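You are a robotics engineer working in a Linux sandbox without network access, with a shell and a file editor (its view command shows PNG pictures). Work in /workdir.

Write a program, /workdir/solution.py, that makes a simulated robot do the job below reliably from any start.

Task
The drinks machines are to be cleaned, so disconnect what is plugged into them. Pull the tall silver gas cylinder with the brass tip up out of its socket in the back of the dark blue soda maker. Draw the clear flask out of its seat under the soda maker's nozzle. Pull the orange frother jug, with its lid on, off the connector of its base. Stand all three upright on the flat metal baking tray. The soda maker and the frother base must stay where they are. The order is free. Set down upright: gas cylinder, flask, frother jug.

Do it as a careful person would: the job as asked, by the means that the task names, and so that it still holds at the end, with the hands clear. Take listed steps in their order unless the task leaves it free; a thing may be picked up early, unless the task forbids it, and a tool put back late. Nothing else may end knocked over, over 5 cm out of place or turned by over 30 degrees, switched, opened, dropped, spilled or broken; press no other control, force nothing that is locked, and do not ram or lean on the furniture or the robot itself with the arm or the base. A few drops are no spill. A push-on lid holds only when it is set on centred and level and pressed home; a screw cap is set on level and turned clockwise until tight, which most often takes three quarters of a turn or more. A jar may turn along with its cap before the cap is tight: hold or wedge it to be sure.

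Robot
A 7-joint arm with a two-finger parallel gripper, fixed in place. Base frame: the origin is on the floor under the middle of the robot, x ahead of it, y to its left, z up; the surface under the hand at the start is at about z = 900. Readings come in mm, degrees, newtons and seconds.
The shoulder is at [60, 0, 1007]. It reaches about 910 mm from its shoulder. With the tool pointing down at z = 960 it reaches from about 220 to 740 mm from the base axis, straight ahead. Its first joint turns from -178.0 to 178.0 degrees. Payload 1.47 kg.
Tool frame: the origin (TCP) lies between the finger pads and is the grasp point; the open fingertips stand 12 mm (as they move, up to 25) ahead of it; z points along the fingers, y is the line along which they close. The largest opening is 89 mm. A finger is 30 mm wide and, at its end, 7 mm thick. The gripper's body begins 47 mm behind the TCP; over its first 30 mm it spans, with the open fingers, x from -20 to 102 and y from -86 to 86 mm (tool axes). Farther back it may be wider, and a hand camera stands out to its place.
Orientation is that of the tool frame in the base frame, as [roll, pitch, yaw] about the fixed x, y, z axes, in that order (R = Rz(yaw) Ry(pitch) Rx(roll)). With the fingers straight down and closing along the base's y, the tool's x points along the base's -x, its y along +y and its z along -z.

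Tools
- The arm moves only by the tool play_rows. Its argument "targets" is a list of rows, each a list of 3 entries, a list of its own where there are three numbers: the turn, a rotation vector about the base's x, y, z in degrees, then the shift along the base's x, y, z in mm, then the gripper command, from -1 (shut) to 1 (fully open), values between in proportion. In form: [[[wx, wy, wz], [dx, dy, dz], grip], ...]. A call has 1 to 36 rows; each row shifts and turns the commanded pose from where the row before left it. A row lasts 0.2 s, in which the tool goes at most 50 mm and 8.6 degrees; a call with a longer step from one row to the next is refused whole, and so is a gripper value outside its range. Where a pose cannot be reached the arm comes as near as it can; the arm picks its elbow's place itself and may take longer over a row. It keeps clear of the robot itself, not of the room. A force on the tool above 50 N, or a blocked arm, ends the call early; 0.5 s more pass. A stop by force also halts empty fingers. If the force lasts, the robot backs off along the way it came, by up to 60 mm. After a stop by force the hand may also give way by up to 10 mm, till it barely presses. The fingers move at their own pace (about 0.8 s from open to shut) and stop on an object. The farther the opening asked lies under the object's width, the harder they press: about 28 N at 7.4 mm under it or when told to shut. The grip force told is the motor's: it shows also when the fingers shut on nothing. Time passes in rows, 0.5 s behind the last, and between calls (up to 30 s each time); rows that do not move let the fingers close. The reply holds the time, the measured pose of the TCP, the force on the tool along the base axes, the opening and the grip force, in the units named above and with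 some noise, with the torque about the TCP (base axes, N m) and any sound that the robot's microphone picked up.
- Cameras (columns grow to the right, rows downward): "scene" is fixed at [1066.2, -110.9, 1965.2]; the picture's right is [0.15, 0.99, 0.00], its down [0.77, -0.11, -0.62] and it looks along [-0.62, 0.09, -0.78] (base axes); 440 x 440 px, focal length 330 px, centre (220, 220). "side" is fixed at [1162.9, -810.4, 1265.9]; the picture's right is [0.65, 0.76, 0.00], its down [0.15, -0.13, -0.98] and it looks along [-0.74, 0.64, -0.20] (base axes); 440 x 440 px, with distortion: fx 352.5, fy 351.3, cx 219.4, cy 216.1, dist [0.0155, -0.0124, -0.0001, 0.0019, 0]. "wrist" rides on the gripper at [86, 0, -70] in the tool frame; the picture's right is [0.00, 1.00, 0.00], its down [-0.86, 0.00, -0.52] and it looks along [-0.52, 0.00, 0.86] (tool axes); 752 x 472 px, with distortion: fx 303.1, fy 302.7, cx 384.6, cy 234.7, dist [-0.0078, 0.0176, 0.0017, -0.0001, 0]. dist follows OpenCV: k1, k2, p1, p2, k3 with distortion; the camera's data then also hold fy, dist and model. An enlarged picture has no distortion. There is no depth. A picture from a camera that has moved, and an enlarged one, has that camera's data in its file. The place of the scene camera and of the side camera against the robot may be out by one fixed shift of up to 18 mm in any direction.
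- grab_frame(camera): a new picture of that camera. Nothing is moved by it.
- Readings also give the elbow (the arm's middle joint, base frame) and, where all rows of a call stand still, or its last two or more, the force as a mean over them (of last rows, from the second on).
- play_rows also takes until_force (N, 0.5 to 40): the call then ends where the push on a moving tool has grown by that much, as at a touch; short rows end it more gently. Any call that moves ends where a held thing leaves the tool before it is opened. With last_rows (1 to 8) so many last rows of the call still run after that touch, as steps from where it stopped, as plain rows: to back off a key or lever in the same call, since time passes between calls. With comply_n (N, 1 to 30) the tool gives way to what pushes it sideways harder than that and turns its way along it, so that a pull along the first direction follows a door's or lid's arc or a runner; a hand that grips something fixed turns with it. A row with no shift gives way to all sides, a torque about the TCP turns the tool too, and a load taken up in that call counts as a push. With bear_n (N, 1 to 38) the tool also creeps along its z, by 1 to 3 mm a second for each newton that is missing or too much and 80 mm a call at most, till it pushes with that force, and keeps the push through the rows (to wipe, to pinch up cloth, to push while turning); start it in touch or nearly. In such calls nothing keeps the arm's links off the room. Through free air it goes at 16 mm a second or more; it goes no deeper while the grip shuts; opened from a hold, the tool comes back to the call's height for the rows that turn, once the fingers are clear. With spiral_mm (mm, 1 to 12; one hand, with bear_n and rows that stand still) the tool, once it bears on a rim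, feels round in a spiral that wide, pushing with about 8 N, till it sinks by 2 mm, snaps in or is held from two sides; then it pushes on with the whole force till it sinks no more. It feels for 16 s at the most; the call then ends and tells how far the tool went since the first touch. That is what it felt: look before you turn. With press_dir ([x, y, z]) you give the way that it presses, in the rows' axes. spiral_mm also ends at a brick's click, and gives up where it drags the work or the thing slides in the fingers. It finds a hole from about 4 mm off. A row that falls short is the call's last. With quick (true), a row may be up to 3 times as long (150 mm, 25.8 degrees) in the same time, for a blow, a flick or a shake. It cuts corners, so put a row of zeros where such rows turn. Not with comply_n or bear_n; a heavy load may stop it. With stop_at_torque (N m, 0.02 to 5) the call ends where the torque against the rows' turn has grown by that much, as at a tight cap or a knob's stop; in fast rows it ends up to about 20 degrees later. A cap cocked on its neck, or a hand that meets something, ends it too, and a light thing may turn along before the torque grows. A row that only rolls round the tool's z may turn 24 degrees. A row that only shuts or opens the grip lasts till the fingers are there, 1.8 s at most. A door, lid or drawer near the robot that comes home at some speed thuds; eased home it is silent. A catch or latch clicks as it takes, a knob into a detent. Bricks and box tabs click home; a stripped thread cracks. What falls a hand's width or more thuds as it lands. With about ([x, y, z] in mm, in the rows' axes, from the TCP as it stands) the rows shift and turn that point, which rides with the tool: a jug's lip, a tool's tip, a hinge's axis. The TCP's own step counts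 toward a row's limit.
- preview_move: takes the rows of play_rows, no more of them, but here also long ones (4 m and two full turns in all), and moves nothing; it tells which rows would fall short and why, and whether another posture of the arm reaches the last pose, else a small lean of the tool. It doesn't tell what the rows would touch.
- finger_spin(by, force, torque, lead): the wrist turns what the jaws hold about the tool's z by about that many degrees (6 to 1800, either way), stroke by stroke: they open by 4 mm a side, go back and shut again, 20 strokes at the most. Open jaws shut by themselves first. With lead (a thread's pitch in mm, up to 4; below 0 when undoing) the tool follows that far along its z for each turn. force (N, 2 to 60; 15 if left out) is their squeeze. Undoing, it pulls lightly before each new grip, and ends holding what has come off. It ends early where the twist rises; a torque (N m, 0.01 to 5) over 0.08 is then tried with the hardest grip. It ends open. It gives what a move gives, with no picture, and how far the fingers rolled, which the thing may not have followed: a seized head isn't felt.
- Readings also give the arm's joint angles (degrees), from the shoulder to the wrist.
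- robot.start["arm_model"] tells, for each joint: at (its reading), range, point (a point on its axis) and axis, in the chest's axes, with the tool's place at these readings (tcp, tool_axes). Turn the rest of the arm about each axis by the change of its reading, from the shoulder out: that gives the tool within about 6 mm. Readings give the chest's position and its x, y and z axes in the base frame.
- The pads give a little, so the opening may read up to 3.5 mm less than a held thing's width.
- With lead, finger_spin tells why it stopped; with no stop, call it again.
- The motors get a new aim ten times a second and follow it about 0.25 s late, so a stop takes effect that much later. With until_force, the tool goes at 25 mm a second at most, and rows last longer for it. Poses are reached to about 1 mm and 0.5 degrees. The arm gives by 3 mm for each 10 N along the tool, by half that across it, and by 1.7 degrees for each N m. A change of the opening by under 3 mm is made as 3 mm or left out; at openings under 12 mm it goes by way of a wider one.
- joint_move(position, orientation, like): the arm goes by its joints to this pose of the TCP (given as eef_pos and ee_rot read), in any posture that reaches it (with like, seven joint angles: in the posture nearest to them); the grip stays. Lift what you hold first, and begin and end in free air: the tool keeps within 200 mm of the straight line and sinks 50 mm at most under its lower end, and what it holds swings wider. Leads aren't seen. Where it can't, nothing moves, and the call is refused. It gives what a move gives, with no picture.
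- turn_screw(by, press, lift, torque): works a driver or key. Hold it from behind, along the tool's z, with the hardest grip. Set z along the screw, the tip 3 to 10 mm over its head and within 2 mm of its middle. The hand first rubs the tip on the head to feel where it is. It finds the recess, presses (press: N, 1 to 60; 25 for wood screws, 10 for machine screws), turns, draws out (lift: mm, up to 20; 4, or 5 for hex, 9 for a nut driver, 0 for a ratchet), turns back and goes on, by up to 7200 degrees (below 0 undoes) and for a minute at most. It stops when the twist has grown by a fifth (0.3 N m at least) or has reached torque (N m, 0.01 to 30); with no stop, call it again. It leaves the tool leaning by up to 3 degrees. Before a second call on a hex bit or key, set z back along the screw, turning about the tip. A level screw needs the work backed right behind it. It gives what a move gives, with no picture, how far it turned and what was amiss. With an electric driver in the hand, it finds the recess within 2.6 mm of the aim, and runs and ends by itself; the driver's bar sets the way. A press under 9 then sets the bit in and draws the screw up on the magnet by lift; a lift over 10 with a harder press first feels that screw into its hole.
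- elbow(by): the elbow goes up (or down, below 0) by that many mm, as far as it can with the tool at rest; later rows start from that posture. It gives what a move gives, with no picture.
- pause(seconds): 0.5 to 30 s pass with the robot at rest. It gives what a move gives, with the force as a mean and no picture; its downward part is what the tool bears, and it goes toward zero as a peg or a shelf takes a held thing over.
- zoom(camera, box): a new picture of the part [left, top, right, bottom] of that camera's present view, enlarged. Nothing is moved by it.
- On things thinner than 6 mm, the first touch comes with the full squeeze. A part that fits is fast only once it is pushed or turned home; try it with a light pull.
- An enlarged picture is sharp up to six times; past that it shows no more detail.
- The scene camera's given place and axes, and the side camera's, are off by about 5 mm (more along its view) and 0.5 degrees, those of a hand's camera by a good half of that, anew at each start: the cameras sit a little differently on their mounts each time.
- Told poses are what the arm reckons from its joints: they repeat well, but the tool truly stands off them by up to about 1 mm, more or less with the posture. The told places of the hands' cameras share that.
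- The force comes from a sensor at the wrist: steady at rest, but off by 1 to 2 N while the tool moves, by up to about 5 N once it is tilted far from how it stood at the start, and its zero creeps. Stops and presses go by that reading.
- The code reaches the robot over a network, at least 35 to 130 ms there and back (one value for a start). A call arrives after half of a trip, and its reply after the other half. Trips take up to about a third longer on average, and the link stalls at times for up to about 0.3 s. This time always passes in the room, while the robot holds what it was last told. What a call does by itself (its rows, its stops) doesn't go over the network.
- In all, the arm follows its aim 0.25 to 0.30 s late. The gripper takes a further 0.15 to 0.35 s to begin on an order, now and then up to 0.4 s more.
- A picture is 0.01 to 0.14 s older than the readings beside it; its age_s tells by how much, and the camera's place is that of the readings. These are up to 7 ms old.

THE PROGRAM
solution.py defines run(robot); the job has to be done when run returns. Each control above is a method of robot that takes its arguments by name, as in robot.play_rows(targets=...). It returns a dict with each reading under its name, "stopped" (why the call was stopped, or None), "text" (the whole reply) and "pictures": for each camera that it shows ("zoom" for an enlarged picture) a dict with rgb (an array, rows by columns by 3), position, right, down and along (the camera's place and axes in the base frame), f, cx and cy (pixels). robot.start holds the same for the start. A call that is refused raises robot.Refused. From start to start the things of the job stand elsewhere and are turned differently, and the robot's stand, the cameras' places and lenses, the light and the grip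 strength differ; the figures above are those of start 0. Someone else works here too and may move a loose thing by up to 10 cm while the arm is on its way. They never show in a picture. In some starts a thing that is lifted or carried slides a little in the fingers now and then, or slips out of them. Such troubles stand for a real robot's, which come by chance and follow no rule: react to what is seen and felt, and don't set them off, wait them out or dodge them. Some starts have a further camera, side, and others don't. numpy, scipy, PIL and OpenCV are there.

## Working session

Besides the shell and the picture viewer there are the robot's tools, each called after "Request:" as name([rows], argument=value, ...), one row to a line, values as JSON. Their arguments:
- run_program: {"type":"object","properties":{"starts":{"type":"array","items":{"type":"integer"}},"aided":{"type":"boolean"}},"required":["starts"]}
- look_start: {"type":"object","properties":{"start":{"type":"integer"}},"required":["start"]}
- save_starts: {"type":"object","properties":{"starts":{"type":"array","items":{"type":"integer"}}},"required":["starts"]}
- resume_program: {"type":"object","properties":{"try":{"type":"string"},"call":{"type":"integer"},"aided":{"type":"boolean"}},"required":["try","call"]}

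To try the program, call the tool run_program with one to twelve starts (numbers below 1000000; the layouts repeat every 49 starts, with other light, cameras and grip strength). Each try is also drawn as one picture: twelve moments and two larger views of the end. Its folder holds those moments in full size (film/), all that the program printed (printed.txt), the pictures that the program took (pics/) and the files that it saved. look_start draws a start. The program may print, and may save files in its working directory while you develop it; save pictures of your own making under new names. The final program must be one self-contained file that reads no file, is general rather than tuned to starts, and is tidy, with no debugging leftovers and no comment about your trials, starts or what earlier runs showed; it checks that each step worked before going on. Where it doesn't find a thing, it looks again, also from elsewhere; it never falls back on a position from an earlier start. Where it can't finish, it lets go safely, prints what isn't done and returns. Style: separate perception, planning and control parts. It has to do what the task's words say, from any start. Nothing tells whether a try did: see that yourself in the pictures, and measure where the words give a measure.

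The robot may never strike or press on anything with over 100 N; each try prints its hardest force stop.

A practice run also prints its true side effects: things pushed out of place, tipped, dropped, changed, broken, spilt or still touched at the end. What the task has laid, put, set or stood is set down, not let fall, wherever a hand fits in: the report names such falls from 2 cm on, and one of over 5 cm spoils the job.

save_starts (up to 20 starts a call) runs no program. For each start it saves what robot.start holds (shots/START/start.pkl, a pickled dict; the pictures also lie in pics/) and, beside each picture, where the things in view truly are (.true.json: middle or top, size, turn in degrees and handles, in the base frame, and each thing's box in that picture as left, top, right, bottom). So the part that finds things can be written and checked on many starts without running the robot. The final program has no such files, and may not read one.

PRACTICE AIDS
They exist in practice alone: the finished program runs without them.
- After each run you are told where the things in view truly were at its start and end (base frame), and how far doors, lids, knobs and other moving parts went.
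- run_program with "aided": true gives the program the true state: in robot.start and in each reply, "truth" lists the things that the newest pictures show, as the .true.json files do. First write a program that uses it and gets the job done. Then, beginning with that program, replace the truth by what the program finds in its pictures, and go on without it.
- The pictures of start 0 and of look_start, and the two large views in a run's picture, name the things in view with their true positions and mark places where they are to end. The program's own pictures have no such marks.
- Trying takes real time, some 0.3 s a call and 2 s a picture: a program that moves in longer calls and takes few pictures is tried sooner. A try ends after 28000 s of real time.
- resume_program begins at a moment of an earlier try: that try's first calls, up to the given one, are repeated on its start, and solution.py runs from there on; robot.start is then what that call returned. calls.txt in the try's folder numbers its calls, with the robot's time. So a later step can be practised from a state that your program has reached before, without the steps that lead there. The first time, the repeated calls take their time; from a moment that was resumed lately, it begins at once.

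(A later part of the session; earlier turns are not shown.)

```bash
cd /workdir && cat dev/src/c_plan.py | head -420
```

```text
# =============================================================================
# Planning
# =============================================================================

# Capsules (link, one end, other end, radius) of the arm standing straight up, from the shoulder.
ARM_CAPSULES = [
    (0, (0, 0, -240), (0, 0, -70), 52), (1, (0, 0, 0), (0, 80, 0), 51),
    (2, (0, 85, 0), (0, 85, 105), 49), (2, (0, 45, 108), (0, 0, 110), 49),
    (2, (0, 0, 165), (0, 0, 165), 48), (3, (15, 0, 215), (15, 0, 215), 50),
    (3, (45, 10, 285), (52, -25, 293), 51), (4, (52, -72, 293), (-25, -72, 390), 49),
    (4, (-25, -35, 392), (-25, 0, 395), 51), (5, (-25, 0, 445), (-25, 0, 495), 45),
    (5, (-25, -35, 540), (-25, -56, 635), 44), (6, (-25, 10, 635), (-25, -20, 635), 48),
    (6, (-65, 0, 632), (-105, 0, 625), 50), (6, (-60, 0, 675), (-101, 0, 675), 45),
    (6, (-101, 0, 715), (-101, 0, 715), 43)]
ELBOW_STRAIGHT = 28.0
CAMERA_PLACE, CAMERA_DIP = np.array([86.0, 0.0, -70.0]), 28.0
STOP_COST = 15.0
MARGIN, LEG_MARGIN = 17.0, 9.0


def prism(x, y, yaw, half_x, half_y, radius, foot, top):
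    """An upright box with rounded corners; with no half sizes, a round post."""
    return np.array([x, y, np.radians(yaw), half_x, half_y, radius, foot, top], float)


ROBOT_STAND = [prism(25, 42, 0, 155, 180, 0, 0, 750), prism(-100, 170, 0, 0, 0, 65, 0, 1520),
               prism(-100, 168, 0, 85, 100, 20, 1470, 1630), prism(-1350, 0, 0, 1000, 2000, 0, 0, 2500)]


# Things that aren't looked for are taken to fill these blocks: low at the counter's front, higher farther off and at its ends.
CLUTTER = [prism(1230, 0, 0, 1000, 2000, 0, 0, TABLE + 65), prism(1760, 0, 0, 1000, 2000, 0, 0, TABLE + 180),
           prism(1230, 1610, 0, 1000, 1000, 0, 0, TABLE + 160), prism(1050, -1620, 0, 1000, 1000, 0, 0, TABLE + 130)]


def prisms_of(things):
    """Prisms that stand for the parts of the things."""
    found = []
    for thing in things:
        for part in SHAPES[thing.name]:
            if isinstance(part, Box):
                pieces = [(part.u, (-max(part.half_widths), max(part.half_widths)), 0, part.z)]
            elif isinstance(part, Round):
                rings = np.vstack([np.linspace(a, b, 1 + int(abs(a[1] - b[1]) // 6), endpoint=False)
                                   for a, b in zip(part.profile, part.profile[1:])] + [part.profile[-1]])
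                pieces = [((part.u, part.u), (part.v, part.v), (r0 + r1) / 2, (z0, z1))
                          for (z0, r0), (z1, r1) in zip(rings, rings[1:])]
            else:
                ends = np.linspace(part.start, part.end, 2 + int(abs(part.end[2] - part.start[2]) // 80))
                pieces = [((a[0], b[0]), (a[1], b[1]), part.radius, (min(a[2], b[2]) - part.radius, max(a[2], b[2]) + part.radius))
                          for a, b in zip(ends, ends[1:])]
            for u, v, radius, z in pieces:
                x, y, _ = thing.place([np.mean(u), np.mean(v), 0])
                found.append(prism(x, y, thing.yaw, np.ptp(u) / 2, np.ptp(v) / 2, radius, *(thing.foot + np.array(z))))
    return found


def load_spheres(thing, pos, rot):
    """Rows of (x, y, z, radius) in the tool frame that stand for a thing held with the tool at this pose."""
    rows = []
    for part in SHAPES[thing.name]:
        if isinstance(part, Rod):
            rows += [(*end, part.radius + 2) for end in (part.start, part.end)]
        else:
            heights, radii = np.array(part.profile, float).T
            for z in np.arange(heights[0] + 11, heights[-1], 22):
                radius = np.interp(z, heights, radii) + 1.5
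                rows.append((part.u, part.v, np.clip(z, radius - 4, max(heights[-1] - radius + 8, heights[0] + 11)), radius))
    rows = np.array(rows, float)
    return np.column_stack([(thing.place(rows[:, :3]) - pos) @ rot, rows[:, 3]])


def tool_axes(azimuth, pitch, camera_up=True):
    """Fingers along `azimuth`, dipped by `pitch`, closing along a level line."""
    z = np.cos(np.radians(pitch)) * heading(azimuth) - np.sin(np.radians(pitch)) * UP
    y = heading(azimuth + (-90 if camera_up else 90))
    return np.column_stack([np.cross(y, z), y, z])


def prism_distance(points, prisms):
    """Signed distance of points (..., 3) to each prism: (..., len(prisms))."""
    return paired_distance(points[..., None, :].astype(np.float32), np.asarray(prisms, np.float32))


def paired_distance(points, prisms):
    x, y, yaw, half_x, half_y, radius, foot, top = (prisms[..., k] for k in range(8))
    dx, dy, z, cos, sin = points[..., 0] - x, points[..., 1] - y, points[..., 2], np.cos(yaw), np.sin(yaw)
    level = corner_distance(np.abs(dx * cos + dy * sin) - half_x, np.abs(dy * cos - dx * sin) - half_y)
    return corner_distance(level - radius, np.maximum(z - top, foot - z))


def corner_distance(a, b):
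    return np.sqrt(np.maximum(a, 0) ** 2 + np.maximum(b, 0) ** 2) + np.minimum(np.maximum(a, b), 0)


def hand_spheres(opening):
    """Rows of (x, y, z, radius) in the tool frame: palm, camera, the box opposite it, and the fingers."""
    half = opening / 2
    swing = np.arcsin((half - 9) / 55)
    joint, bend = 55 * np.cos(swing) - 91, np.arcsin(35.5 / 55) - swing
    knuckle = (35 + 42.5 * np.cos(bend) - 20 * np.sin(bend), 42.5 * np.sin(bend) + 20 * np.cos(bend) - 91)
    spheres = [(0, 0, -88, 30), (91, 0, -86, 22), (70, 0, -103, 11), (50, 0, -116, 11), (0, -45, -170, 14)]
    for s in (-1, 1):
        spheres += [(0, s * 26, -88, 30), (0, s * 12, -128, 40), (-44, s * 7, -96, 17), (-44, s * 7, -114, 17)]
        spheres += [(x, s * y, -59, 15) for x in (-10, 10) for y in (6, 18, 30, 40)]
        spheres += [(x, s * (half + 3.5), joint + 56, 4.5) for x in (-11, 0, 11)]
        spheres += [(x, s * (half + 7), joint + z, 7.5) for x in (-9, 9) for z in (43, 27)]
        spheres += [(0, s * (half + 11), joint + 13, 11), (0, s * (half + 26), joint, 11), (0, s * knuckle[0], knuckle[1], 12)]
    return np.array(spheres, float)


class Arm:
    """Kinematics for batches of postures (rows of seven joint angles in degrees)."""

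    LEVER = 300.0

    def __init__(self, start):
        model = start["arm_model"]
        chest, rot, shift = np.array(start["chest position"]), np.eye(3), np.zeros(3)
        points, axes = [], []
        for point, axis, angle in zip(model["point"], model["axis"], model["at"]):
            points.append(rot @ point + shift)
            axes.append(rot @ axis / np.linalg.norm(axis))
            undo = turn(-angle * axes[-1])
            rot, shift = undo @ rot, undo @ (shift - points[-1]) + points[-1]
        self.points, self.axes = np.array(points) + chest, np.array(axes)
        self.tcp = rot @ model["tcp"] + shift + chest
        self.tcp_axes = Rotation.from_matrix(rot @ np.array(model["tool_axes"]).T).as_matrix()
        self.low, self.high = (np.array(model["range"], float) + [10, -10]).T
        self.low[3] = ELBOW_STRAIGHT
        self.twists = np.zeros((7, 4, 4))
        self.twists[:, :3, :3] = [np.cross(np.eye(3), axis) for axis in self.axes]
        self.twists[:, :3, 3] = np.cross(self.points, self.axes)
        self.twists2 = self.twists @ self.twists
        links, spheres = [], []
        for link, a, b, radius in ARM_CAPSULES:
            for centre in np.linspace(a, b, int(np.ceil(np.linalg.norm(np.subtract(a, b)) / 45)) + 1):
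                links.append(link)
                spheres.append([*(centre + self.points[0]), radius])
        self.sphere_links, self.spheres = np.array(links), np.array(spheres)

    def links(self, q):
        """Turn and shift of every link from where it lies in the upright posture."""
        angle = np.radians(np.atleast_2d(q)).T[:, :, None, None]
        frames = np.empty((8, angle.shape[1], 4, 4))
        frames[0], frames[1:] = np.eye(4), np.eye(4) + np.sin(angle) * self.twists[:, None] + (1 - np.cos(angle)) * self.twists2[:, None]
        for j in range(2, 8):
            frames[j] = frames[j - 1] @ frames[j]
        return frames[..., :3, :3].swapaxes(0, 1), frames[..., :3, 3].swapaxes(0, 1)

    def tool(self, q, links=None):
        rot, shift = links or self.links(q)
        return rot[:, 7] @ self.tcp + shift[:, 7], rot[:, 7] @ self.tcp_axes

    def pose(self, q):
        (pos,), (rot,) = self.tool(q)
        return pos, rot

    def _jacobian(self, links, point):
        """Shift of a point (mm) and turn (mm at LEVER) for a radian of each joint: (n, 7, 6)."""
        rot, shift = links
        spin, pivot = np.einsum("njab,kjb->knja", rot[:, :7], (self.axes, self.points))
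        lever, ahead, behind = point[:, None] - pivot - shift[:, :7], [1, 2, 0], [2, 0, 1]
        return np.concatenate([spin[..., ahead] * lever[..., behind] - spin[..., behind] * lever[..., ahead], spin * self.LEVER], axis=2)

    def solve(self, seeds, pos, rot, steps=3):
        """The postures that the least joint motion from the seeds leads to, and which of them reach the pose."""
        q = np.array(seeds, float).reshape(-1, 7)
        for step in range(steps + 1):
            links = self.links(q)
            at, axes = self.tool(q, links)
            error = np.hstack([pos - at, np.radians(turn_between(axes, rot)) * self.LEVER])
            miss = np.linalg.norm(error, axis=1)
            if step == steps or miss.max() < 0.1:
                return q, miss < 0.5
            jac, damping = self._jacobian(links, at), (10 + 2 * miss)[:, None, None] * np.eye(6)
            move = np.degrees(jac @ np.linalg.solve(jac.transpose(0, 2, 1) @ jac + damping, error[..., None]))[..., 0]
            move *= np.minimum(1, 30 / (np.abs(move).max(axis=1, keepdims=True) + 1e-9))
            q = np.clip(q + move, self.low, self.high)

    def play(self, q):
        """How far the postures are from the nearest limit kept to, in degrees."""
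        return np.minimum(q - self.low, self.high - q).min(axis=1)

    def bulk(self, q, hand):
        """Rows of (x, y, z, radius): the spheres of the arm and the hand in one posture."""
        (rot,), (shift,) = self.links(q)
        pos, axes = self.pose(q)
        centres = (rot[self.sphere_links] @ self.spheres[:, :3, None])[..., 0] + shift[self.sphere_links]
        return np.column_stack([np.vstack([centres, hand[:, :3] @ axes.T + pos]), np.r_[self.spheres[:, 3], hand[:, 3]]])

    def stretch(self, pos, rot):
        """The least distance from the shoulder to the wrist with the tool at these places."""
        offset = self.tcp - self.points[5]
        along, to_axis = offset[2], np.linalg.norm(offset[:2])
        way = pos - along * rot[:, 2] - self.points[0]
        ahead = way @ rot[:, 2]
        return np.hypot(ahead, np.sqrt(np.maximum((way ** 2).sum(axis=-1) - ahead ** 2, 0)) - to_axis)

    def elbow(self, q):
        """The elbow's height, the joint motion that lifts it with the tool at rest, and mm gained per degree."""
        rot, shift = links = self.links(q)
        elbow = rot[:, 3] @ self.points[3] + shift[:, 3]
        free = np.linalg.svd(self._jacobian(links, self.tool(q, links)[0]))[0][:, :, 6]
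        gain = np.radians((self._jacobian(links, elbow)[:, :3, 2] * free[:, :3]).sum(axis=1))
        return elbow[:, 2], free * np.sign(gain)[:, None], np.abs(gain)


def move_length(moves):
    """Size of moves (rows of shift, turn and elbow rise) in mm, a degree counting as four."""
    return np.maximum(np.linalg.norm(moves[..., :3], axis=-1), 4 * np.linalg.norm(moves[..., 3:6], axis=-1))


def move_between(pos, rot, to_pos, to_rot):
    spin = turn_between(rot, to_rot)
    return np.concatenate([to_pos - pos, spin, np.zeros_like(spin[..., :1])], axis=-1)


def shift_by(vector):
    return np.r_[vector, np.zeros(4)]


class Space:
    """Clearance of the arm from itself and from obstacles, and of the hand (spheres in the tool frame) from its own.

    `slack` lets the hand come that much nearer than the arm, for the work close to the machines.
    """

    CLUSTER = 8

    def __init__(self, arm, arm_obstacles, hand_obstacles, hand, slack=0.0):
        self.arm = arm
        parts = [arm.spheres[arm.sphere_links == link] for link in range(7)]
        parts.append(np.column_stack([hand[:, :3] @ arm.tcp_axes.T + arm.tcp, hand[:, 3] - slack]))
        clusters = [(link, cluster) for link, part in enumerate(parts) for cluster in self._clusters(part)]
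        self.links, spheres = np.array([link for link, _ in clusters]), np.array([cluster for _, cluster in clusters])
        self.centres, self.radii = spheres[..., :3].astype(np.float32), spheres[..., 3].astype(np.float32)
        self.spread = (np.linalg.norm(self.centres - self.centres[:, :1], axis=2) + self.radii).max(axis=1) - self.radii[:, 0]
        self.prisms = np.array([*arm_obstacles, *hand_obstacles, *ROBOT_STAND], np.float32)
        is_hand, index = self.links[:, None] == 7, np.arange(len(self.prisms))
        for_arm, for_hand = index < len(arm_obstacles), index >= len(arm_obstacles)
        self.meetings = np.nonzero((self.links[:, None] >= 2) & (np.where(is_hand, for_hand, for_arm) | (index >= len(index) - len(ROBOT_STAND))))
        self.pairs = np.nonzero(self.links[:, None] - self.links >= 4 - is_hand)

    def _clusters(self, spheres):
        """Equal groups of spheres that lie close together, each with a central one first."""
        if len(spheres) > self.CLUSTER:
            ordered = spheres[np.argsort(spheres[:, np.ptp(spheres[:, :3], axis=0).argmax()], kind="stable")]
            cut = self.CLUSTER * int(np.ceil(len(spheres) / self.CLUSTER) // 2)
            return self._clusters(ordered[:cut]) + self._clusters(ordered[cut:])
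        spans = (np.linalg.norm(spheres[:, None, :3] - spheres[:, :3], axis=2) + spheres[:, 3]).max(axis=1) - spheres[:, 3]
        return [np.resize(spheres[np.argsort(spans)], (self.CLUSTER, 4))]

    def clearance(self, q):
        """The least gap at each posture. A cluster is gone through only where its first sphere comes near that gap."""
        rot, shift = (part[:, self.links].astype(np.float32) for part in self.arm.links(q))
        centres, radii = self.centres @ rot.swapaxes(2, 3) + shift[:, :, None], self.radii
        (cluster, obstacle), (a, b) = self.meetings, self.pairs
        outer = paired_distance(centres[:, cluster, 0], self.prisms[obstacle]) - radii[cluster, 0]
        inner = np.linalg.norm(centres[:, a, 0] - centres[:, b, 0], axis=2) - radii[a, 0] - radii[b, 0]
        room = np.minimum(outer.min(axis=1), inner.min(axis=1))
        i, k = np.nonzero(outer - self.spread[cluster] < room[:, None])
        np.minimum.at(room, i, (paired_distance(centres[i, cluster[k]], self.prisms[obstacle[k], None]) - radii[cluster[k]]).min(axis=1))
        i, k = np.nonzero(inner - self.spread[a] - self.spread[b] < room[:, None])
        gaps = np.linalg.norm(centres[i, a[k], :, None] - centres[i, b[k], None], axis=3) - radii[a[k], :, None] - radii[b[k], None]
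        np.minimum.at(room, i, gaps.min(axis=(1, 2)))
        return room

    def sweep(self, q, moves, margin, leeway=0.0):
        """Predicts straight tool moves and elbow swings from postures, as far as each keeps its margin.

        Gives the postures reached, the part of each move that is made, and a cost that grows with joint
        travel and tightness. A move that begins inside the margin may not come any closer. `leeway`, in mm
        and degrees, eases the margin and the joints' limits.
        """
        q, moves = np.array(q, float).reshape(-1, 7), np.reshape(moves, (-1, 7))
        pos, rot = self.arm.tool(q)
        stride, rise = 1 / np.ceil(move_length(moves) / 14 + 1e-6), moves[:, 6]
        done, cost, room = np.zeros(len(q)), np.zeros(len(q)), self.clearance(q)
        live = np.arange(len(q))
        while len(live):
            seeds, good, swung = q[live], np.ones(len(live), bool), rise[live] != 0
            if swung.any():
                which = live[swung]
                _, way, gain = self.arm.elbow(q[which])
                stride[which] = np.minimum(7 * gain / np.abs(rise[which]), 1 - done[which])
                seeds[swung] += way * (stride[which] * rise[which] / (gain + 1e-9))[:, None]
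                good[swung] = gain > 0.2 / (1 + leeway / 3)
            part = moves[live] * (done[live] + stride[live])[:, None]
            new, solved = self.arm.solve(seeds, pos[live] + part[:, :3], turn(part[:, 3:6]) @ rot[live])
            travel, new_room, play = np.abs(new - q[live]).max(axis=1), self.clearance(new), self.arm.play(new)
            good &= solved & (travel < 9 + leeway) & (new_room >= np.minimum(margin - leeway, room[live] - 0.05))
            good &= play >= np.minimum(-leeway, self.arm.play(q[live]))
            tight = np.maximum(0, [(50 - new_room) / 20, (17 - new_room) / 2, (8 - play) / 4, travel / 2 - 2.5])
            live = live[good]
            q[live], room[live] = new[good], new_room[good]
            cost[live] += ((1 + travel / 3) * (1 + (tight ** 2).sum(axis=0)))[good]
            done[live] += stride[live]
            live = live[done[live] < 0.9999]
        return q, done.round(3), cost

    def follow(self, q, legs, margin, leeway=0.0):
        """End postures and costs of making moves (n, legs, 7) in turn from n postures; the cost is infinite where one fails."""
        q, total = np.array(q, float).reshape(-1, 7), np.zeros(len(legs))
        for leg in np.swapaxes(legs, 0, 1):
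            live = np.isfinite(total) & leg.any(axis=1)
            if live.any():
                q[live], part, cost = self.sweep(q[live], leg[live], margin, leeway)
                total[live] += np.where(part == 1, cost, np.inf)
        return q, total


class Tree:
    """Postures that predicted moves lead to from a set of roots."""

    WEIGHT = np.array([1.0, 1.0, 0.7, 0.8, 0.5, 0.5, 0.35])

    def __init__(self, roots, costs):
        self.postures, self.costs = np.array(roots, float), np.array(costs, float)
        self.roots, self.paths = list(range(len(roots))), [[] for _ in roots]

    def nearest(self, q):
        """For each posture the node that is near and cheap, and its distance."""
        gaps = np.linalg.norm((q[:, None] - self.postures) * self.WEIGHT, axis=2)
        nodes = np.argmin(gaps + 0.1 * self.costs, axis=1)
        return nodes, gaps[np.arange(len(q)), nodes]

    def grow(self, space, nodes, moves, margin):
        """Adds the places that the moves get to, and gives the new nodes."""
        q, part, cost = space.sweep(self.postures[nodes], moves, margin)
        moves = moves * part[:, None]
        kept = np.nonzero((move_length(moves) > 25) | (np.abs(moves[:, 6]) > 6))[0]
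        self.paths += [self.paths[nodes[i]] + [moves[i]] for i in kept]
        self.roots += [self.roots[nodes[i]] for i in kept]
        self.costs = np.r_[self.costs, self.costs[nodes[kept]] + cost[kept] + STOP_COST]
        self.postures = np.vstack([self.postures, q[kept]])
        return np.arange(len(self.paths) - len(kept), len(self.paths))


class Router:
    """Finds straight tool moves and elbow swings to one of several goals, with two trees grown toward each other.

    The goal's legs must be possible from where the way ends; `leg_space` judges the arm's part in them.
    """

    BATCH = 48

    def __init__(self, space, leg_space, rng, upright=False):
        self.arm, self.space, self.leg_space, self.rng, self.upright = space.arm, space, leg_space, rng, upright

    def judge(self, start, paths, goals):
        """The cost of each path (a list of moves) with its goal's legs; infinite where one can't be made."""
        moves = np.zeros((len(paths), max(map(len, paths)), 7))
        for row, path in zip(moves, paths):
            row[:len(path)] = np.reshape(path, (-1, 7))
        q, cost = self.space.follow(np.tile(start, (len(paths), 1)), moves, MARGIN)
        cost += [goal.cost + STOP_COST * len(path) for goal, path in zip(goals, paths)]
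        made = np.nonzero(np.isfinite(cost))[0]
        if len(made):
            cost[made] += 0.5 * self.leg_space.follow(q[made], np.array([goals[i].legs for i in made]), LEG_MARGIN)[1]
        return cost

    def _wander(self, tree, other):
        """Grows a tree toward random postures, most of them on the way to the other tree."""
        count, rng = self.BATCH, self.rng
        here = tree.postures[rng.integers(len(tree.postures), size=count)]
        mix = rng.uniform(0.2, 1, (count, 1))
        targets = (1 - mix) * here + mix * other.postures[other.nearest(here)[0]]
        targets += rng.normal(0, 60, (count, 7)) * rng.random((count, 1))
        targets[::5] = rng.uniform(self.arm.low, self.arm.high, targets[::5].shape)
        nodes, gaps = tree.nearest(np.clip(targets, self.arm.low, self.arm.high))
        q = tree.postures[nodes]
        step = (targets - q) * np.minimum(1, rng.uniform(30, 100, count) / (gaps + 1))[:, None]
        moves = move_between(*self.arm.tool(q), *self.arm.tool(q + step))
        if self.upright:
            moves[:, 3:5] = 0
        swings = moves[1::6]
        swings[:] = 0
        swings[:, 6] = rng.uniform(-150, 150, len(swings))
        return tree.grow(self.space, nodes, moves, MARGIN + 6)

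    def _join(self, ahead, behind, a, b):
        """Whole paths through those pairs of nodes that a move and an elbow swing link: (path, root of behind)."""
        there = behind.postures[b]
        moves = move_between(*self.arm.tool(ahead.postures[a]), *self.arm.tool(there))
        q, part, _ = self.space.sweep(ahead.postures[a], moves, MARGIN)
        swings = np.zeros_like(moves)
        swings[:, 6] = (self.arm.elbow(there)[0] - self.arm.elbow(q)[0]) * (part == 1)
        swung, made, _ = self.space.sweep(q, swings, MARGIN)
        joins = []
        for i in np.nonzero(part == 1)[0]:
            rest = [-move for move in behind.paths[b[i]][::-1]]
            for posture, swing in ((q[i], []), (swung[i], [swings[i] * made[i]])):
                if np.abs(posture - there[i]).max() < 45 and all(abs(s[6]) > 6 for s in swing):
                    joins.append((ahead.paths[a[i]] + [moves[i]] + swing + rest, behind.roots[b[i]]))
        return joins

    def _vary(self, start, path):
        """The path with a stop or a swing left out, or with its stops shifted a little."""
        rng, stops = self.rng, [[*self.arm.pose(start), 0.0]]
        for move in path:
            if move[6]:
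                stops[-1][2] += move[6]
            else:
                stops.append([stops[-1][0] + move[:3], turn(move[3:6]) @ stops[-1][1], 0.0])
        if len(stops) > 2 and rng.random() < 0.6:
            first = rng.integers(1, len(stops) - 1)
            del stops[first:min(first + rng.geometric(0.6), len(stops) - 1)]
        size = rng.random() ** 2
        for i, stop in enumerate(stops):
            stop[2] *= rng.choice([0, 1, rng.uniform(0.6, 1.4)], p=[0.2, 0.6, 0.2])
            if 0 < i < len(stops) - 1 and rng.random() < 0.5:
                stop[0] = stop[0] + rng.normal(0, 50 * size, 3)
                stop[1] = turn(rng.normal(0, 18 * size, 3) * (UP if self.upright else 1)) @ stop[1]
        path = []
        for stop, after in zip(stops, stops[1:] + [None]):
            path += [np.r_[np.zeros(6), stop[2]]] if abs(stop[2]) > 6 else []
            path += [move_between(*stop[:2], *after[:2])] if after else []
        return path

    def _polish(self, start, path, goal, cost):
```

```bash
cd /workdir && cat dev/src/c_plan.py | tail -n +421
```

```text
        idle = 0
        for _ in range(14):
            if idle == 2 or len(path) == 1:
                break
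            paths = [self._vary(start, path) for _ in range(self.BATCH)]
            costs = self.judge(start, paths, [goal] * len(paths))
            idle = 0 if costs.min() < cost - 8 else idle + 1
            if costs.min() < cost:
                path, cost = paths[np.argmin(costs)], costs.min()
        return path, cost

    def route(self, start, goals, rounds=50):
        """The goal chosen, the moves to it and their cost, or None."""
        if not goals:
            return None
        behind = Tree([goal.posture for goal in goals], [goal.cost + goal.leg_cost for goal in goals])
        ahead, best, spare = Tree([start], [0.0]), (np.inf, None, None), 2
        a, b = np.zeros(self.BATCH, int), self.rng.integers(len(goals), size=self.BATCH)
        for _ in range(rounds):
            joins = self._join(ahead, behind, a, b)
            if joins:
                costs = self.judge(start, [path for path, _ in joins], [goals[root] for _, root in joins])
                path, root = joins[np.argmin(costs)]
                best = min(best, (costs.min(), path, goals[root]), key=lambda way: way[0])
            if np.isfinite(best[0]):
                spare -= 1
                if spare < 0 or len(best[1]) == 1:
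                    break
            new_a, new_b = self._wander(ahead, behind), self._wander(behind, ahead)
            a = np.r_[0, new_a, ahead.nearest(behind.postures[new_b])[0]]
            b = np.r_[behind.nearest(ahead.postures[np.r_[0, new_a]])[0], new_b]
        return (best[2], *self._polish(start, best[1], best[2], best[0])) if np.isfinite(best[0]) else None


# A pose to work at: the fingers' opening there, the hold, the thing as it then stands, and how much this choice is disliked.
Work = namedtuple("Work", "pos rot opening hold thing cost")
# A posture in free room, the legs from it in to the work and out again, and their costs.
Goal = namedtuple("Goal", "posture legs cost leg_cost work")
# One half of a visit: the hand with its load (at the work, and in free room), the things about, and the move that takes it off the work.
Side = namedtuple("Side", "hand free_hand things first")
# A pose on the way; with a rise, a swing of the elbow at that pose.
Stop = namedtuple("Stop", "pos rot rise")
# The stops through free room and those of the legs, the work, the last posture and the cost.
Plan = namedtuple("Plan", "way legs work end cost")
LEGS_IN = 3


def stops_of(pos, rot, moves):
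    stops = []
    for move in moves:
        pos, rot = pos + move[:3], turn(move[3:6]) @ rot
        stops.append(Stop(pos, rot, move[6]))
    return stops


def moves_through(pos, rot, stops):
    moves = np.zeros((len(stops), 7))
    for move, stop in zip(moves, stops):
        if stop.rise:
            move[6] = stop.rise
        else:
            move[:], pos, rot = move_between(pos, rot, stop.pos, stop.rot), stop.pos, stop.rot
    return moves


def following(pose, before, now):
    """A stop or work that was planned for a thing at one place, for the thing at another."""
    return pose._replace(pos=now.place(before.local(pose.pos)), rot=turn(UP * (now.yaw - before.yaw)) @ pose.rot)


class Planner:
    """Turns poses to work at into goals, with the low and tight moves that lead in to them and out again."""

    SLACK, BATCH, FAILED = 8.0, 64, 1e4

    def __init__(self, arm, rng):
        self.arm, self.rng = arm, rng
        self.variety, self.blocks, self.good_ways = 1.0, [], deque(maxlen=16)

    def free_space(self, things, hand):
        obstacles = prisms_of(things) + self.blocks + CLUTTER
        return Space(self.arm, obstacles, obstacles, hand)

    def leg_space(self, things, hand, for_hand=True):
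        obstacles = prisms_of(things) + self.blocks
        return Space(self.arm, obstacles + CLUTTER[:1], obstacles if for_hand else [], hand, self.SLACK)

    def postures(self, poses, space, margin, seeds=30):
        """Random postures that reach the poses with room to spare, the pose of each, and its room."""
        which = np.repeat(np.arange(len(poses)), seeds)
        pos, rot = (np.array([pose[k] for pose in poses])[which] for k in (0, 1))
        q, good = self.arm.solve(self.rng.uniform(self.arm.low, self.arm.high, (len(which), 7)), pos, rot, 25)
        good &= self.arm.play(q) > 0
        q, which = q[good], which[good]
        room = np.concatenate([space.clearance(part) for part in np.array_split(q, 1 + len(q) // 200)])
        return q[room > margin], which[room > margin], room[room > margin]

    def looks(self, target, distances, things, others, hand, shunned):
        """Goals from which the hand camera has a free view of the target past the others, away from shunned places."""
        rng, obstacles, poses = self.rng, prisms_of(others) + ROBOT_STAND, []
        for _ in range(400):
            dip, camera_up, distance = rng.uniform(25, 70), rng.random() < 0.6, rng.uniform(*distances)
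            azimuth = bearing(target - self.arm.points[0]) + rng.uniform(-75, 75)
            rot = tool_axes(azimuth, dip + CAMERA_DIP * (-1 if camera_up else 1), camera_up)
            eye = target - distance * rot @ [-np.sin(np.radians(CAMERA_DIP)), 0, np.cos(np.radians(CAMERA_DIP))]
            pos = eye - rot @ CAMERA_PLACE
            if (self.arm.stretch(pos, rot) < 630 and all(np.linalg.norm(eye - place) > 120 for place in shunned)
                    and prism_distance(np.linspace(eye, target, 20)[:-3], obstacles).min() > 40):
                poses.append((pos, rot, 0.3 * (distance - distances[0])))
        if not poses:
            return []
        q, which, room = self.postures(poses[:90], self.free_space(things, hand), MARGIN + 20, 8)
        return [Goal(posture, np.zeros((0, 7)), poses[i][2] + 2 * max(0, 70 - free), 0, None) for posture, i, free in zip(q, which, room)]

    def escape(self, q, space):
        """The shift that gains the most room from a tight place."""
        ways = self.rng.normal(size=(150, 3))
        ways *= 15 / np.linalg.norm(ways, axis=1, keepdims=True)
        postures, rooms = np.tile(q, (len(ways), 1)), []
        for _ in range(5):
            postures = space.sweep(postures, np.pad(ways, ((0, 0), (0, 4))), np.inf)[0]
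            rooms.append(space.clearance(postures))
        best = np.argmax(np.sum(rooms, axis=0))
        return self.arm.pose(postures[best])[0] - self.arm.pose(q)[0]

    def random_ways(self, q, hand):
        """For each posture a level move and a steep one that takes the hand up above the clutter: (n, 2, 7)."""
        rng, count, (pos, rot) = self.rng, len(q), self.arm.tool(q)
        ways, inward = np.zeros((count, 2, 7)), bearing(self.arm.points[0] - pos)
        way = np.where(rng.random(count) < 0.4, bearing(-rot[:, :, 2]) + rng.normal(0, 25, count), inward + rng.uniform(-150, 150, count))
        reach = rng.uniform(20, 180, count) * (rng.random(count) < 0.7)
        to_radial = wrapped(inward + 180 - bearing(rot[:, :, 2])) * (np.abs(rot[:, 2, 2]) < 0.8)
        lowest = (pos[:, None, 2] + rot[:, 2] @ hand[:, :3].T - hand[:, 3]).min(axis=1)
        rise = np.maximum(0, CLUTTER[0][7] + MARGIN + rng.uniform(8, 130, count) - lowest)
        drift = rise * rng.uniform(0, 1.2, count) * (rng.random(count) < 0.7)
        ways[:, 0, :3] = heading(way) * reach[:, None]
        ways[:, 0, 5] = np.clip(to_radial * rng.uniform(-0.3, 0.8, count), -reach / 2, reach / 2) * (rng.random(count) < 0.7)
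        ways[:, 1, :3] = heading(inward + rng.normal(0, 45, count)) * drift[:, None] + UP * rise[:, None]
        ways[:, 1, 5] = np.clip(to_radial * rng.uniform(-0.2, 0.6, count), -rise / 2, rise / 2) * (rng.random(count) < 0.6)
        return ways

    def ways_out(self, q, side):
        """From each posture a way to free room: its legs (n, 3, 7), end posture and cost, which is infinite where none is found.

        After the side's first move random ways are tried, then, as long as that helps, ways near those that did best.
        """
        rng, space, free = self.rng, self.leg_space(side.things, side.hand), self.free_space(side.things, side.free_hand)
        legs, costs = np.zeros((len(q), 3, 7)), np.full(len(q), np.inf)
        legs[:, 0, :3] = side.first
        off, first_costs = space.follow(q, legs[:, :1], LEG_MARGIN)
        able, ends, tried, idle = np.nonzero(np.isfinite(first_costs))[0], off.copy(), [], 0
        which = rng.choice(able, self.BATCH if len(able) else 0)
        ways = self.random_ways(off[which], side.free_hand)
        ways[:len(self.good_ways)] = np.reshape(self.good_ways, (-1, 2, 7))[:len(ways)]
        while len(able) and idle <= self.variety and len(tried) < 8 * self.BATCH:
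            middle, level_part, level_cost = space.sweep(off[which], ways[:, 0], LEG_MARGIN + 1)
            end, steep_part, steep_cost = space.sweep(middle, ways[:, 1], LEG_MARGIN + 1)
            made = ways * np.column_stack([level_part, steep_part])[..., None]
            reach, drift = np.linalg.norm(made[..., :2], axis=2).T
            lack = MARGIN + 3 - free.clearance(end)
            scores = np.where(lack > 0, self.FAILED + 5 * lack - reach, level_cost + steep_cost + 0.3 * reach + 0.1 * drift)
            for i, way, posture, score in zip(which, made, end, scores):
                if score < min(costs[i], self.FAILED / 2):
                    legs[i, 1:], ends[i], costs[i] = way, posture, score
            if scores.min() < 60:
                break
            idle += bool(tried) and scores.min() > tried[0][0] - 10
            tried = sorted(tried + list(zip(scores, which, ways)), key=lambda entry: entry[0])
            _, which, ways = map(np.array, zip(*(tried[k] for k in rng.integers(6, size=self.BATCH))))
            which = np.where(rng.random(self.BATCH) < 0.3, rng.choice(able, self.BATCH), which)
            ways += rng.normal(0, [[30, 30, 0, 0, 0, 12, 0], [30, 30, 20, 0, 0, 10, 0]], ways.shape) * rng.random((self.BATCH, 2, 1))
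        if np.isfinite(costs).any():
            self.good_ways.append(legs[np.argmin(costs), 1:])
        return legs, ends, costs

    def visits(self, works, sides, things, wanted=7):
        """Goals at the best of the works; `sides` gives a work's way in (backward) and its way out."""
        works = sorted(works, key=lambda work: work.cost + self.variety * self.rng.uniform(0, 60))[:120]
        if not works:
            return []
        q, which, room = self.postures(works, self.leg_space(things, hand_spheres(40), for_hand=False), LEG_MARGIN + 1, 40)
        order = {i: works[i].cost + 6 * max(0, 40 - room[which == i].max()) + self.variety * self.rng.uniform(0, 30) for i in set(which)}
        goals, served = [], 0
        for i in (sorted(order, key=order.get) * 2)[:45]:
            mine = q[which == i][np.argsort(-np.minimum(room[which == i], 30), kind="stable")[:8]]
            way_in, way_out = sides(works[i])
            legs_out, _, cost_out = self.ways_out(mine, way_out)
            made = np.isfinite(cost_out)
            if not made.any():
                continue
            legs_in, starts, cost_in = self.ways_out(mine[made], way_in)
            for start, a, b, cost in zip(starts, legs_in, legs_out[made], cost_in + cost_out[made]):
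                if np.isfinite(cost):
                    goals.append(Goal(start, np.vstack([-a[::-1], b]), works[i].cost + 0.2 * cost, 0.3 * cost, works[i]))
            served += np.isfinite(cost_in).any()
            if served == wanted:
                break
        return goals

    def plan(self, q, goals, things, hand, upright=False):
        """The way from a posture to the best of the goals, or None."""
        router = Router(self.free_space(things, hand), self.leg_space(things, hand, for_hand=False), self.rng, upright)
        found = router.route(q, goals)
        if not found:
            return None
        goal, moves, cost = found
        stops = stops_of(*self.arm.pose(q), [*moves, *goal.legs])
        end = router.space.follow(q, np.array([[*moves, *goal.legs]]), -np.inf)[0][0]
        return Plan(stops[:len(moves)], stops[len(moves):], goal.work, end, cost)

    def still_free(self, q, plan, things, hand):
        """Whether the rest of a plan can be made from this posture, with a little leeway on the margins."""
        moves = moves_through(*self.arm.pose(q), plan.way + plan.legs)[None]
        q, way_cost = self.free_space(things, hand).follow(q, moves[:, :len(plan.way)], MARGIN, 5)
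        leg_cost = self.leg_space(things, hand, for_hand=False).follow(q, moves[:, len(plan.way):], LEG_MARGIN, 4)[1]
        return np.isfinite(way_cost + leg_cost)[0]

    def picks(self, q, thing, hold, others):
        """Plans, each with another grasp, to take a thing by a hold and bring it out into free room."""
        things, works = others + [thing], grasps(self.arm, thing, hold, others, self.blocks)
        goals = self.visits(works, lambda work: (open_side(work, things), lifting_side(work, others)), others)
        while plan := self.plan(q, goals, things, hand_spheres(hold.fits[0][1])):
            yield plan
            goals = [goal for goal in goals if goal.work is not plan.work]

    def carry(self, q, grasp, tray, others):
        """A plan to stand the held thing on the tray, keeping it upright all the way."""
        works = [work for spot, cost in tray_spots(self.arm, tray, grasp.thing, others)
                 for work in settings(self.arm, grasp, spot, cost, prisms_of(others) + self.blocks)]
        goals = self.visits(works, lambda work: (lowering_side(work, others), open_side(work, others + [work.thing])), others)
        return self.plan(q, goals, others, loaded_hand(grasp), upright=True)

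    def transfer(self, q, thing, tray, others):
        """Plans to pick a thing up and to carry it to the tray: the best of a few, by the safest hold that allows any."""
        for hold in HOLDS[thing.name]:
            pairs = [(pick, carry) for pick in islice(self.picks(q, thing, hold, others), 3) if (carry := self.carry(pick.end, pick.work, tray, others))]
            if pairs:
                return min(pairs, key=lambda pair: pair[0].cost + 2 * pair[1].cost)
        return None


def hand_room(hand, places, rot, obstacles):
    """The least clearance of the hand's spheres with the tool at any of these places."""
    centres = hand[:, :3] @ rot.T + np.reshape(places, (-1, 1, 3))
    return (prism_distance(centres, obstacles).min(axis=2) - hand[:, 3]).min()


# A way to hold a thing: the point in its frame and its width there, how far the fingers must draw back to be clear of it,
# how far it may slide down in them, the azimuths of the fingers in its frame, their pitches with the camera up and with it
# down (the best first), and fits: pairs of how far the point lies ahead of the TCP and the opening.
Hold = namedtuple("Hold", "point width back sag azimuths pitches_up pitches_down fits")
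ALL_ROUND = range(0, 360, 5)
HOLDS = {
    "frother jug": [Hold((81.5, 0, 78), 12, 38, 30, [side * (90 + skew) for skew in np.arange(-5, 31, 2.5) for side in (-1, 1)],
                         (36, 40, 34, 32), (), ((10, 28), (14, 28)))],
    "flask": [Hold((0, 0, 112), 79, 40, 50, ALL_ROUND, (10, 14, 5), (20, 15), ((4, 88.5), (8, 88.5))),
              Hold((0, 0, 203), 42, 32, 25, ALL_ROUND, (0, 5, -5, 10), (5, 15, 22), ((7, 62), (13, 54)))],
    "gas cylinder": [Hold((0, 0, 195), 60, 40, 65, ALL_ROUND, (15, 22, 8, 0, -10), (20, 10, 0, 30), ((4, 76), (9, 70))),
                     Hold((0, 0, 288), 23, 35, 30, ALL_ROUND, (20, 35, 5, 50, 65, -10, 80), (20, 35, 5, 50, 65, -10, 80), ((6, 44), (15, 34)))]}
HOVER = 20.0
# The lift that frees each thing from its seat, and about what it weighs.
LIFTS = {"frother jug": 25, "flask": 15, "gas cylinder": 62}
WEIGHTS = {"frother jug": 4.0, "flask": 1.3, "gas cylinder": 9.5}


def grasps(arm, thing, hold, others, blocks):
    """The poses from which the open hand fits round the thing, and the shut one can lift it."""
    fixed, own, shut, works = prisms_of(others) + blocks, prisms_of([thing]), hand_spheres(hold.width), []
    tilts = [(pitch, camera_up, 8 * rank + 40 * (not camera_up))
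             for camera_up, pitches in ((True, hold.pitches_up), (False, hold.pitches_down)) for rank, pitch in enumerate(pitches)]
    for (ahead, opening), cost in zip(hold.fits, (0, 20)):
        hand = hand_spheres(opening)
        for azimuth, (pitch, camera_up, dislike) in product(hold.azimuths, tilts):
            rot = tool_axes(thing.yaw + azimuth, pitch, camera_up)
            pos = thing.place(hold.point) - ahead * rot[:, 2]
            stretch = arm.stretch(pos, rot)
            if stretch < 647:
                room = hand_room(hand, [pos - back * rot[:, 2] for back in (0, 10, 20, 35)], rot, fixed + own)
                lifted = hand_room(shut, [pos + LIFTS[thing.name] * UP], rot, fixed)
                lever = abs(hold.point[0] * np.cos(np.radians(azimuth)))
                if room > 1.2 and lifted > 2.5:
                    works.append(Work(pos, rot, opening, hold, thing,
                                      cost + dislike + 2 * lever + 12 * max(0, 10 - min(room, lifted)) + max(0, stretch - 600)))
    return works


def loaded_hand(work, sagged=True):
    """The spheres of the hand and its load, with or without room for the load to slide down."""
    load = load_spheres(work.thing, work.pos, work.rot)
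    slid = [load[0] - np.r_[share * work.hold.sag * work.rot[2], 0] for share in (0.5, 1) if sagged]
    return np.vstack([hand_spheres(work.hold.width), load, *slid])


def open_side(work, things):
    hand = hand_spheres(work.opening)
    return Side(hand, hand, things, -work.hold.back * work.rot[:, 2])


def lifting_side(work, others):
    return Side(loaded_hand(work, sagged=False), loaded_hand(work), others, UP * LIFTS[work.thing.name])


def lowering_side(work, others):
    return Side(loaded_hand(work), loaded_hand(work), others, UP * (work.hold.sag + HOVER))


# The socket rail that the frother is plugged into, and room for what stands behind and beside the machines, from the frother base.
ROUND_THE_FROTHER = [prism(-175, 412, 0, 31, 500, 0, 0, TABLE + 114), prism(455, 480, 0, 300, 500, 53, 0, TABLE + 145),
                     prism(610, 275, 0, 300, 500, 125, 0, TABLE + 170), prism(360, 665, 0, 500, 500, 0, 0, TABLE + 160),
                     prism(430, -830, 0, 300, 300, 0, 0, TABLE + 100), prism(560, -300, 0, 300, 300, 0, 0, TABLE + 130)]


def far_corner(arm, tray):
    """The signs of the tray's own axes that lead away from the robot."""
    return -np.sign(tray.local(arm.points[0])[:2])


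def surroundings(arm, things):
    """Blocks that bound the clearings in which the hand may go low: round the tray, and round the machines."""
    blocks = []
    if tray := things.get("tray"):
        u, v = far_corner(arm, tray) * (TRAY_HALF + 330)
        blocks += [prism(*tray.place([u, 0, 0])[:2], tray.yaw, 300, 600, 0, 0, TABLE + 110),
                   prism(*tray.place([0, v, 0])[:2], tray.yaw, 600, 300, 0, 0, TABLE + 35)]
    if base := things.get("frother base"):
        blocks += [block + prism(base.x, base.y, 0, 0, 0, 0, 0, 0) for block in ROUND_THE_FROTHER]
    return blocks


def floor_left(tray, thing):
    """How far the foot of a thing is from the edge of the tray's floor, across and along the tray."""
    return TRAY_HALF - np.abs(tray.local(thing.origin)[:2]) - SHAPES[thing.name][0].profile[0][1]


def tray_spots(arm, tray, thing, others):
    """Places on the tray with their costs. It is filled from its far end, so that the arm never reaches past a tall thing."""
    standing = [other for other in others if other.name in HOLDS and floor_left(tray, other).min() > 0]
    slot = far_corner(arm, tray) * ((-20, 112), (25, -12), (-50, -105))[len(standing)]
    half = floor_left(tray, replace(thing, x=tray.x, y=tray.y)) - 22
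    for local in half * np.array(list(product(np.linspace(-1, 1, 5), np.linspace(-1, 1, 9)))):
        spot = tray.place([*local, TRAY_FLOOR])
        yield spot, np.linalg.norm(local - slot) + sum(3 * max(0, 135 - np.linalg.norm(other.origin - spot)) for other in standing)


def settings(arm, grasp, spot, cost, obstacles):
    """The poses at which the held thing stands on the spot, turned any way."""
    hand, works = loaded_hand(grasp), []
    for spin in range(-180, 180, 10):
        thing = grasp.thing.moved(spot - grasp.thing.origin, spin)
        pos, rot = following(grasp, grasp.thing, thing)[:2]
        stretch = arm.stretch(pos, rot)
        if stretch < 635 and (room := hand_room(hand, [pos, pos + grasp.hold.sag * UP], rot, obstacles)) > 12:
            works.append(grasp._replace(pos=pos, rot=rot, thing=thing, cost=cost + 3 * max(0, 40 - room) + max(0, stretch - 580)))
    return works
```

```bash
cd /workdir && grep -v "see " runs/019_start5/printed.txt | cut -c1-200 | head -60
```

```text
  FIND tray True Thing(name='tray', x=np.float64(566.0), y=np.float64(-402.0), yaw=np.float64(0.0), foot=np.float64(900.0), seated=())
  FIND citrus press True Thing(name='citrus press', x=np.float64(540.0), y=np.float64(-114.0), yaw=np.float64(3.552713678800501e-15), foot=np.float64(900.0), seated=())
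  FIND soda maker True Thing(name='soda maker', x=np.float64(410.0), y=np.float64(350.0), yaw=np.float64(186.2), foot=np.float64(900.0), seated=('flask', 'gas cylinder'))
  FIND frother base True Thing(name='frother base', x=np.float64(552.0), y=np.float64(514.0), yaw=np.float64(101.2), foot=np.float64(900.0), seated=('frother jug',))
== inspect tray [41s]
  PLAN 95 goals mm  4s
 #1 rows16 [-143 -493   12] [-19   6 -82]  t21.8 [243.8, -431.3, 1269.1] F [0.3, 0.4, -0.3] T [-0.07, 0.04, 0.02] w 88.9 0.2  
 #2 rows8 [215 126 -73] [  3 -17  42]  t24.3 [458.9, -305.1, 1196.2] F [0.3, -0.2, 0.3] T [0.04, 0.06, 0.0] w 88.9 0.2  
== inspect frother base [82s]
  PLAN 21 goals memm  4s
 #5 rows4 [-3 12 53] [-17  -2  -6]  t30.4 [455.5, -293.8, 1249.0] F [0.3, 0.2, -0.4] T [-0.07, 0.04, -0.03] w 88.9 0.0  
 #6 elbow -49.22788068602195 t31.8 [455.9, -293.7, 1248.7] F [0.0, 0.3, -0.3] T [-0.05, -0.01, 0.0] w 88.9 0.1  
 #7 rows23 [-139  129  395] [   4 -111  -68]  t37.1 [316.3, -164.0, 1644.2] F [0.4, 0.0, -0.2] T [-0.03, -0.02, -0.06] w 88.9 0.0  
 #8 rows26 [   5  685 -472] [ 72 -39  38]  t43.0 [321.9, 521.6, 1173.5] F [0.6, -0.3, -0.1] T [0.02, 0.01, 0.04] w 88.9 0.0  
== inspect frother base [119s]
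  PLAN 7 goals m  4s
 #11 rows5 [ -68 -109  -45] [  2 -15  22]  t48.0 [253.3, 411.5, 1128.8] F [0.1, -0.3, 0.3] T [0.0, 0.05, 0.05] w 88.9 0.1  
== fetch frother jug [137s]
  PLAN 35 goals m [ 549.  584. 1008.] az-4 p36 o28 c108 1s
  PLAN 48 goals mmmm [ 548. -444.  987.] az6 p36 o28 c20 12s
  PLAN 30 goals m [ 549.  584. 1008.] az-4 p34 o28 c110 1s
  PLAN 48 goals mmmm [ 521. -444.  987.] az6 p34 o28 c8 12s
  PLAN 25 goals m [ 546.  584. 1010.] az-4 p34 o28 c133 1s
  PLAN 47 goals mmm [ 587. -451.  989.] az-44 p34 o28 c8 4s
  CHOSEN ('[ 546.  584. 1010.] az-4 p34 o28 c133', 471, '[ 587. -451.  989.] az-44 p34 o28 c8', 244) 49s
 #14 rows3 [0 0 0] [0 0 0]  t69.1 [253.4, 411.7, 1128.8] F [0.3, -0.2, 0.4] T [-0.01, 0.07, 0.06] w 28.1 0.1  
 #15 rows9 [227 161 -30] [ -6  28 -11]  t71.6 [480.5, 572.2, 1097.8] F [0.0, -0.1, 0.5] T [0.0, 0.06, 0.02] w 28.1 0.0  
 #18 rows6 [  0   0 -67] [0 0 9]  t76.5 [480.6, 572.6, 1032.2] F [0.4, 0.1, 0.3] T [-0.02, 0.07, 0.01] w 28.1 0.1  
 #21 rows8 [34 14 -1] [  0   0 -18]  t80.4 [514.5, 586.4, 1030.3] F [0.5, -0.2, 0.7] T [0.02, 0.12, 0.03] w 28.1 0.1  
 #24 rows11 [ 32  -2 -20] [0 0 0]  t84.6 [546.1, 584.1, 1011.2] F [0.1, 0.1, 0.3] T [0.0, 0.04, 0.0] w 28.1 0.0  
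== grip [247s]
 #27 pause  t86.7 [546.0, 584.2, 1010.9] F [0.2, 0.0, 0.3] T [0.0, 0.05, 0.01] w 28.1 0.1  
 #28 rows3 [0 0 0] [0 0 0]  t88.3 [546.1, 584.0, 1010.8] F [0.7, -0.5, 0.1] T [0.0, 0.05, 0.0] w 11.9 28.0  
 #29 rows7 [ 0  0 24] [0 0 0]  t90.5 [546.2, 583.6, 1034.1] F [0.3, -0.2, -3.8] T [0.3, 0.11, 0.01] w 11.9 27.8  
 #30 pause  t91.6 [546.5, 583.9, 1034.5] F [0.1, -0.1, -3.9] T [0.31, 0.05, 0.02] w 11.9 28.1  
 #31 rows8 [-103   -3    0] [0 0 9]  t96.4 [443.9, 581.2, 1034.7] F [1.6, 0.2, -3.5] T [0.26, 0.1, 0.07] w 11.9 28.1  
 #32 rows14 [ 15 -26 182] [0 0 3]  t98.2 [448.4, 570.8, 1103.6] F [0.2, -0.3, 0.0] T [0.02, 0.03, 0.04] w 0.0 22.6 STOP stopped in row 6: the held thing left the tool; the commanded pose is now the me
   TRUTH frother jug [486.0, 655.0, 966.0] 112.0 -> [507.0, 642.0, 962.0] 135.0 tilt 0
 #33 rows3 [0 0 0] [0 0 0]  t100.1 [448.7, 570.6, 1103.5] F [0.4, -0.3, 0.2] T [0.02, 0.05, 0.05] w 28.1 0.1  
Setback: the frother jug slipped out of the fingers.
== look_around [290s]
  PLAN 41 goals m  0s
 #34 rows9 [-162 -157  165] [ -1  -7 -21]  t102.8 [286.6, 412.7, 1269.4] F [0.3, 0.1, 0.4] T [0.01, 0.07, -0.03] w 28.1 0.0  
  FIND frother jug True Thing(name='frother jug', x=np.float64(522.0), y=np.float64(628.0), yaw=np.float64(137.2), foot=np.float64(900.0), seated=())
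== inspect frother jug [309s]
  PLAN 15 goals m  0s
 #40 rows7 [ 68 153 -25] [-1 11 35]  t111.5 [355.7, 566.0, 1243.3] F [0.1, -0.1, 0.4] T [-0.01, 0.05, 0.03] w 28.1 0.0  
== fetch frother jug [328s]
  PLAN 0 goals None None 0s
  CHOSEN None 0s
Setback: no way found to bring the frother jug to the tray.
== fetch flask [328s]
  PLAN 32 goals mm [ 411.  344. 1033.] az-13 p10 o88.5 c81 2s
  PLAN 30 goals mmm [ 571. -529. 1016.] az-83 p10 o88.5 c23 2s
  PLAN 28 goals mm [ 411.  343. 1033.] az-8 p10 o88.5 c81 1s
  PLAN 30 goals mmm [ 538. -529. 1016.] az-68 p10 o88.5 c17 3s
  PLAN 23 goals mm [ 411.  342. 1033.] az7 p10 o88.5 c81 2s
  PLAN 27 goals mmmemm [ 537. -530. 1016.] az-43 p10 o88.5 c17 3s
  CHOSEN ('[ 411.  343. 1033.] az-8 p10 o88.5 c81', 231, '[ 538. -529. 1016.] az-68 p10 o88.5 c17', 224) 21s
 #43 rows3 [0 0 0] [0 0 0]  t134.1 [355.0, 566.3, 1243.8] F [0.4, -0.3, 0.4] T [0.0, 0.07, 0.05] w 87.8 0.1  
```

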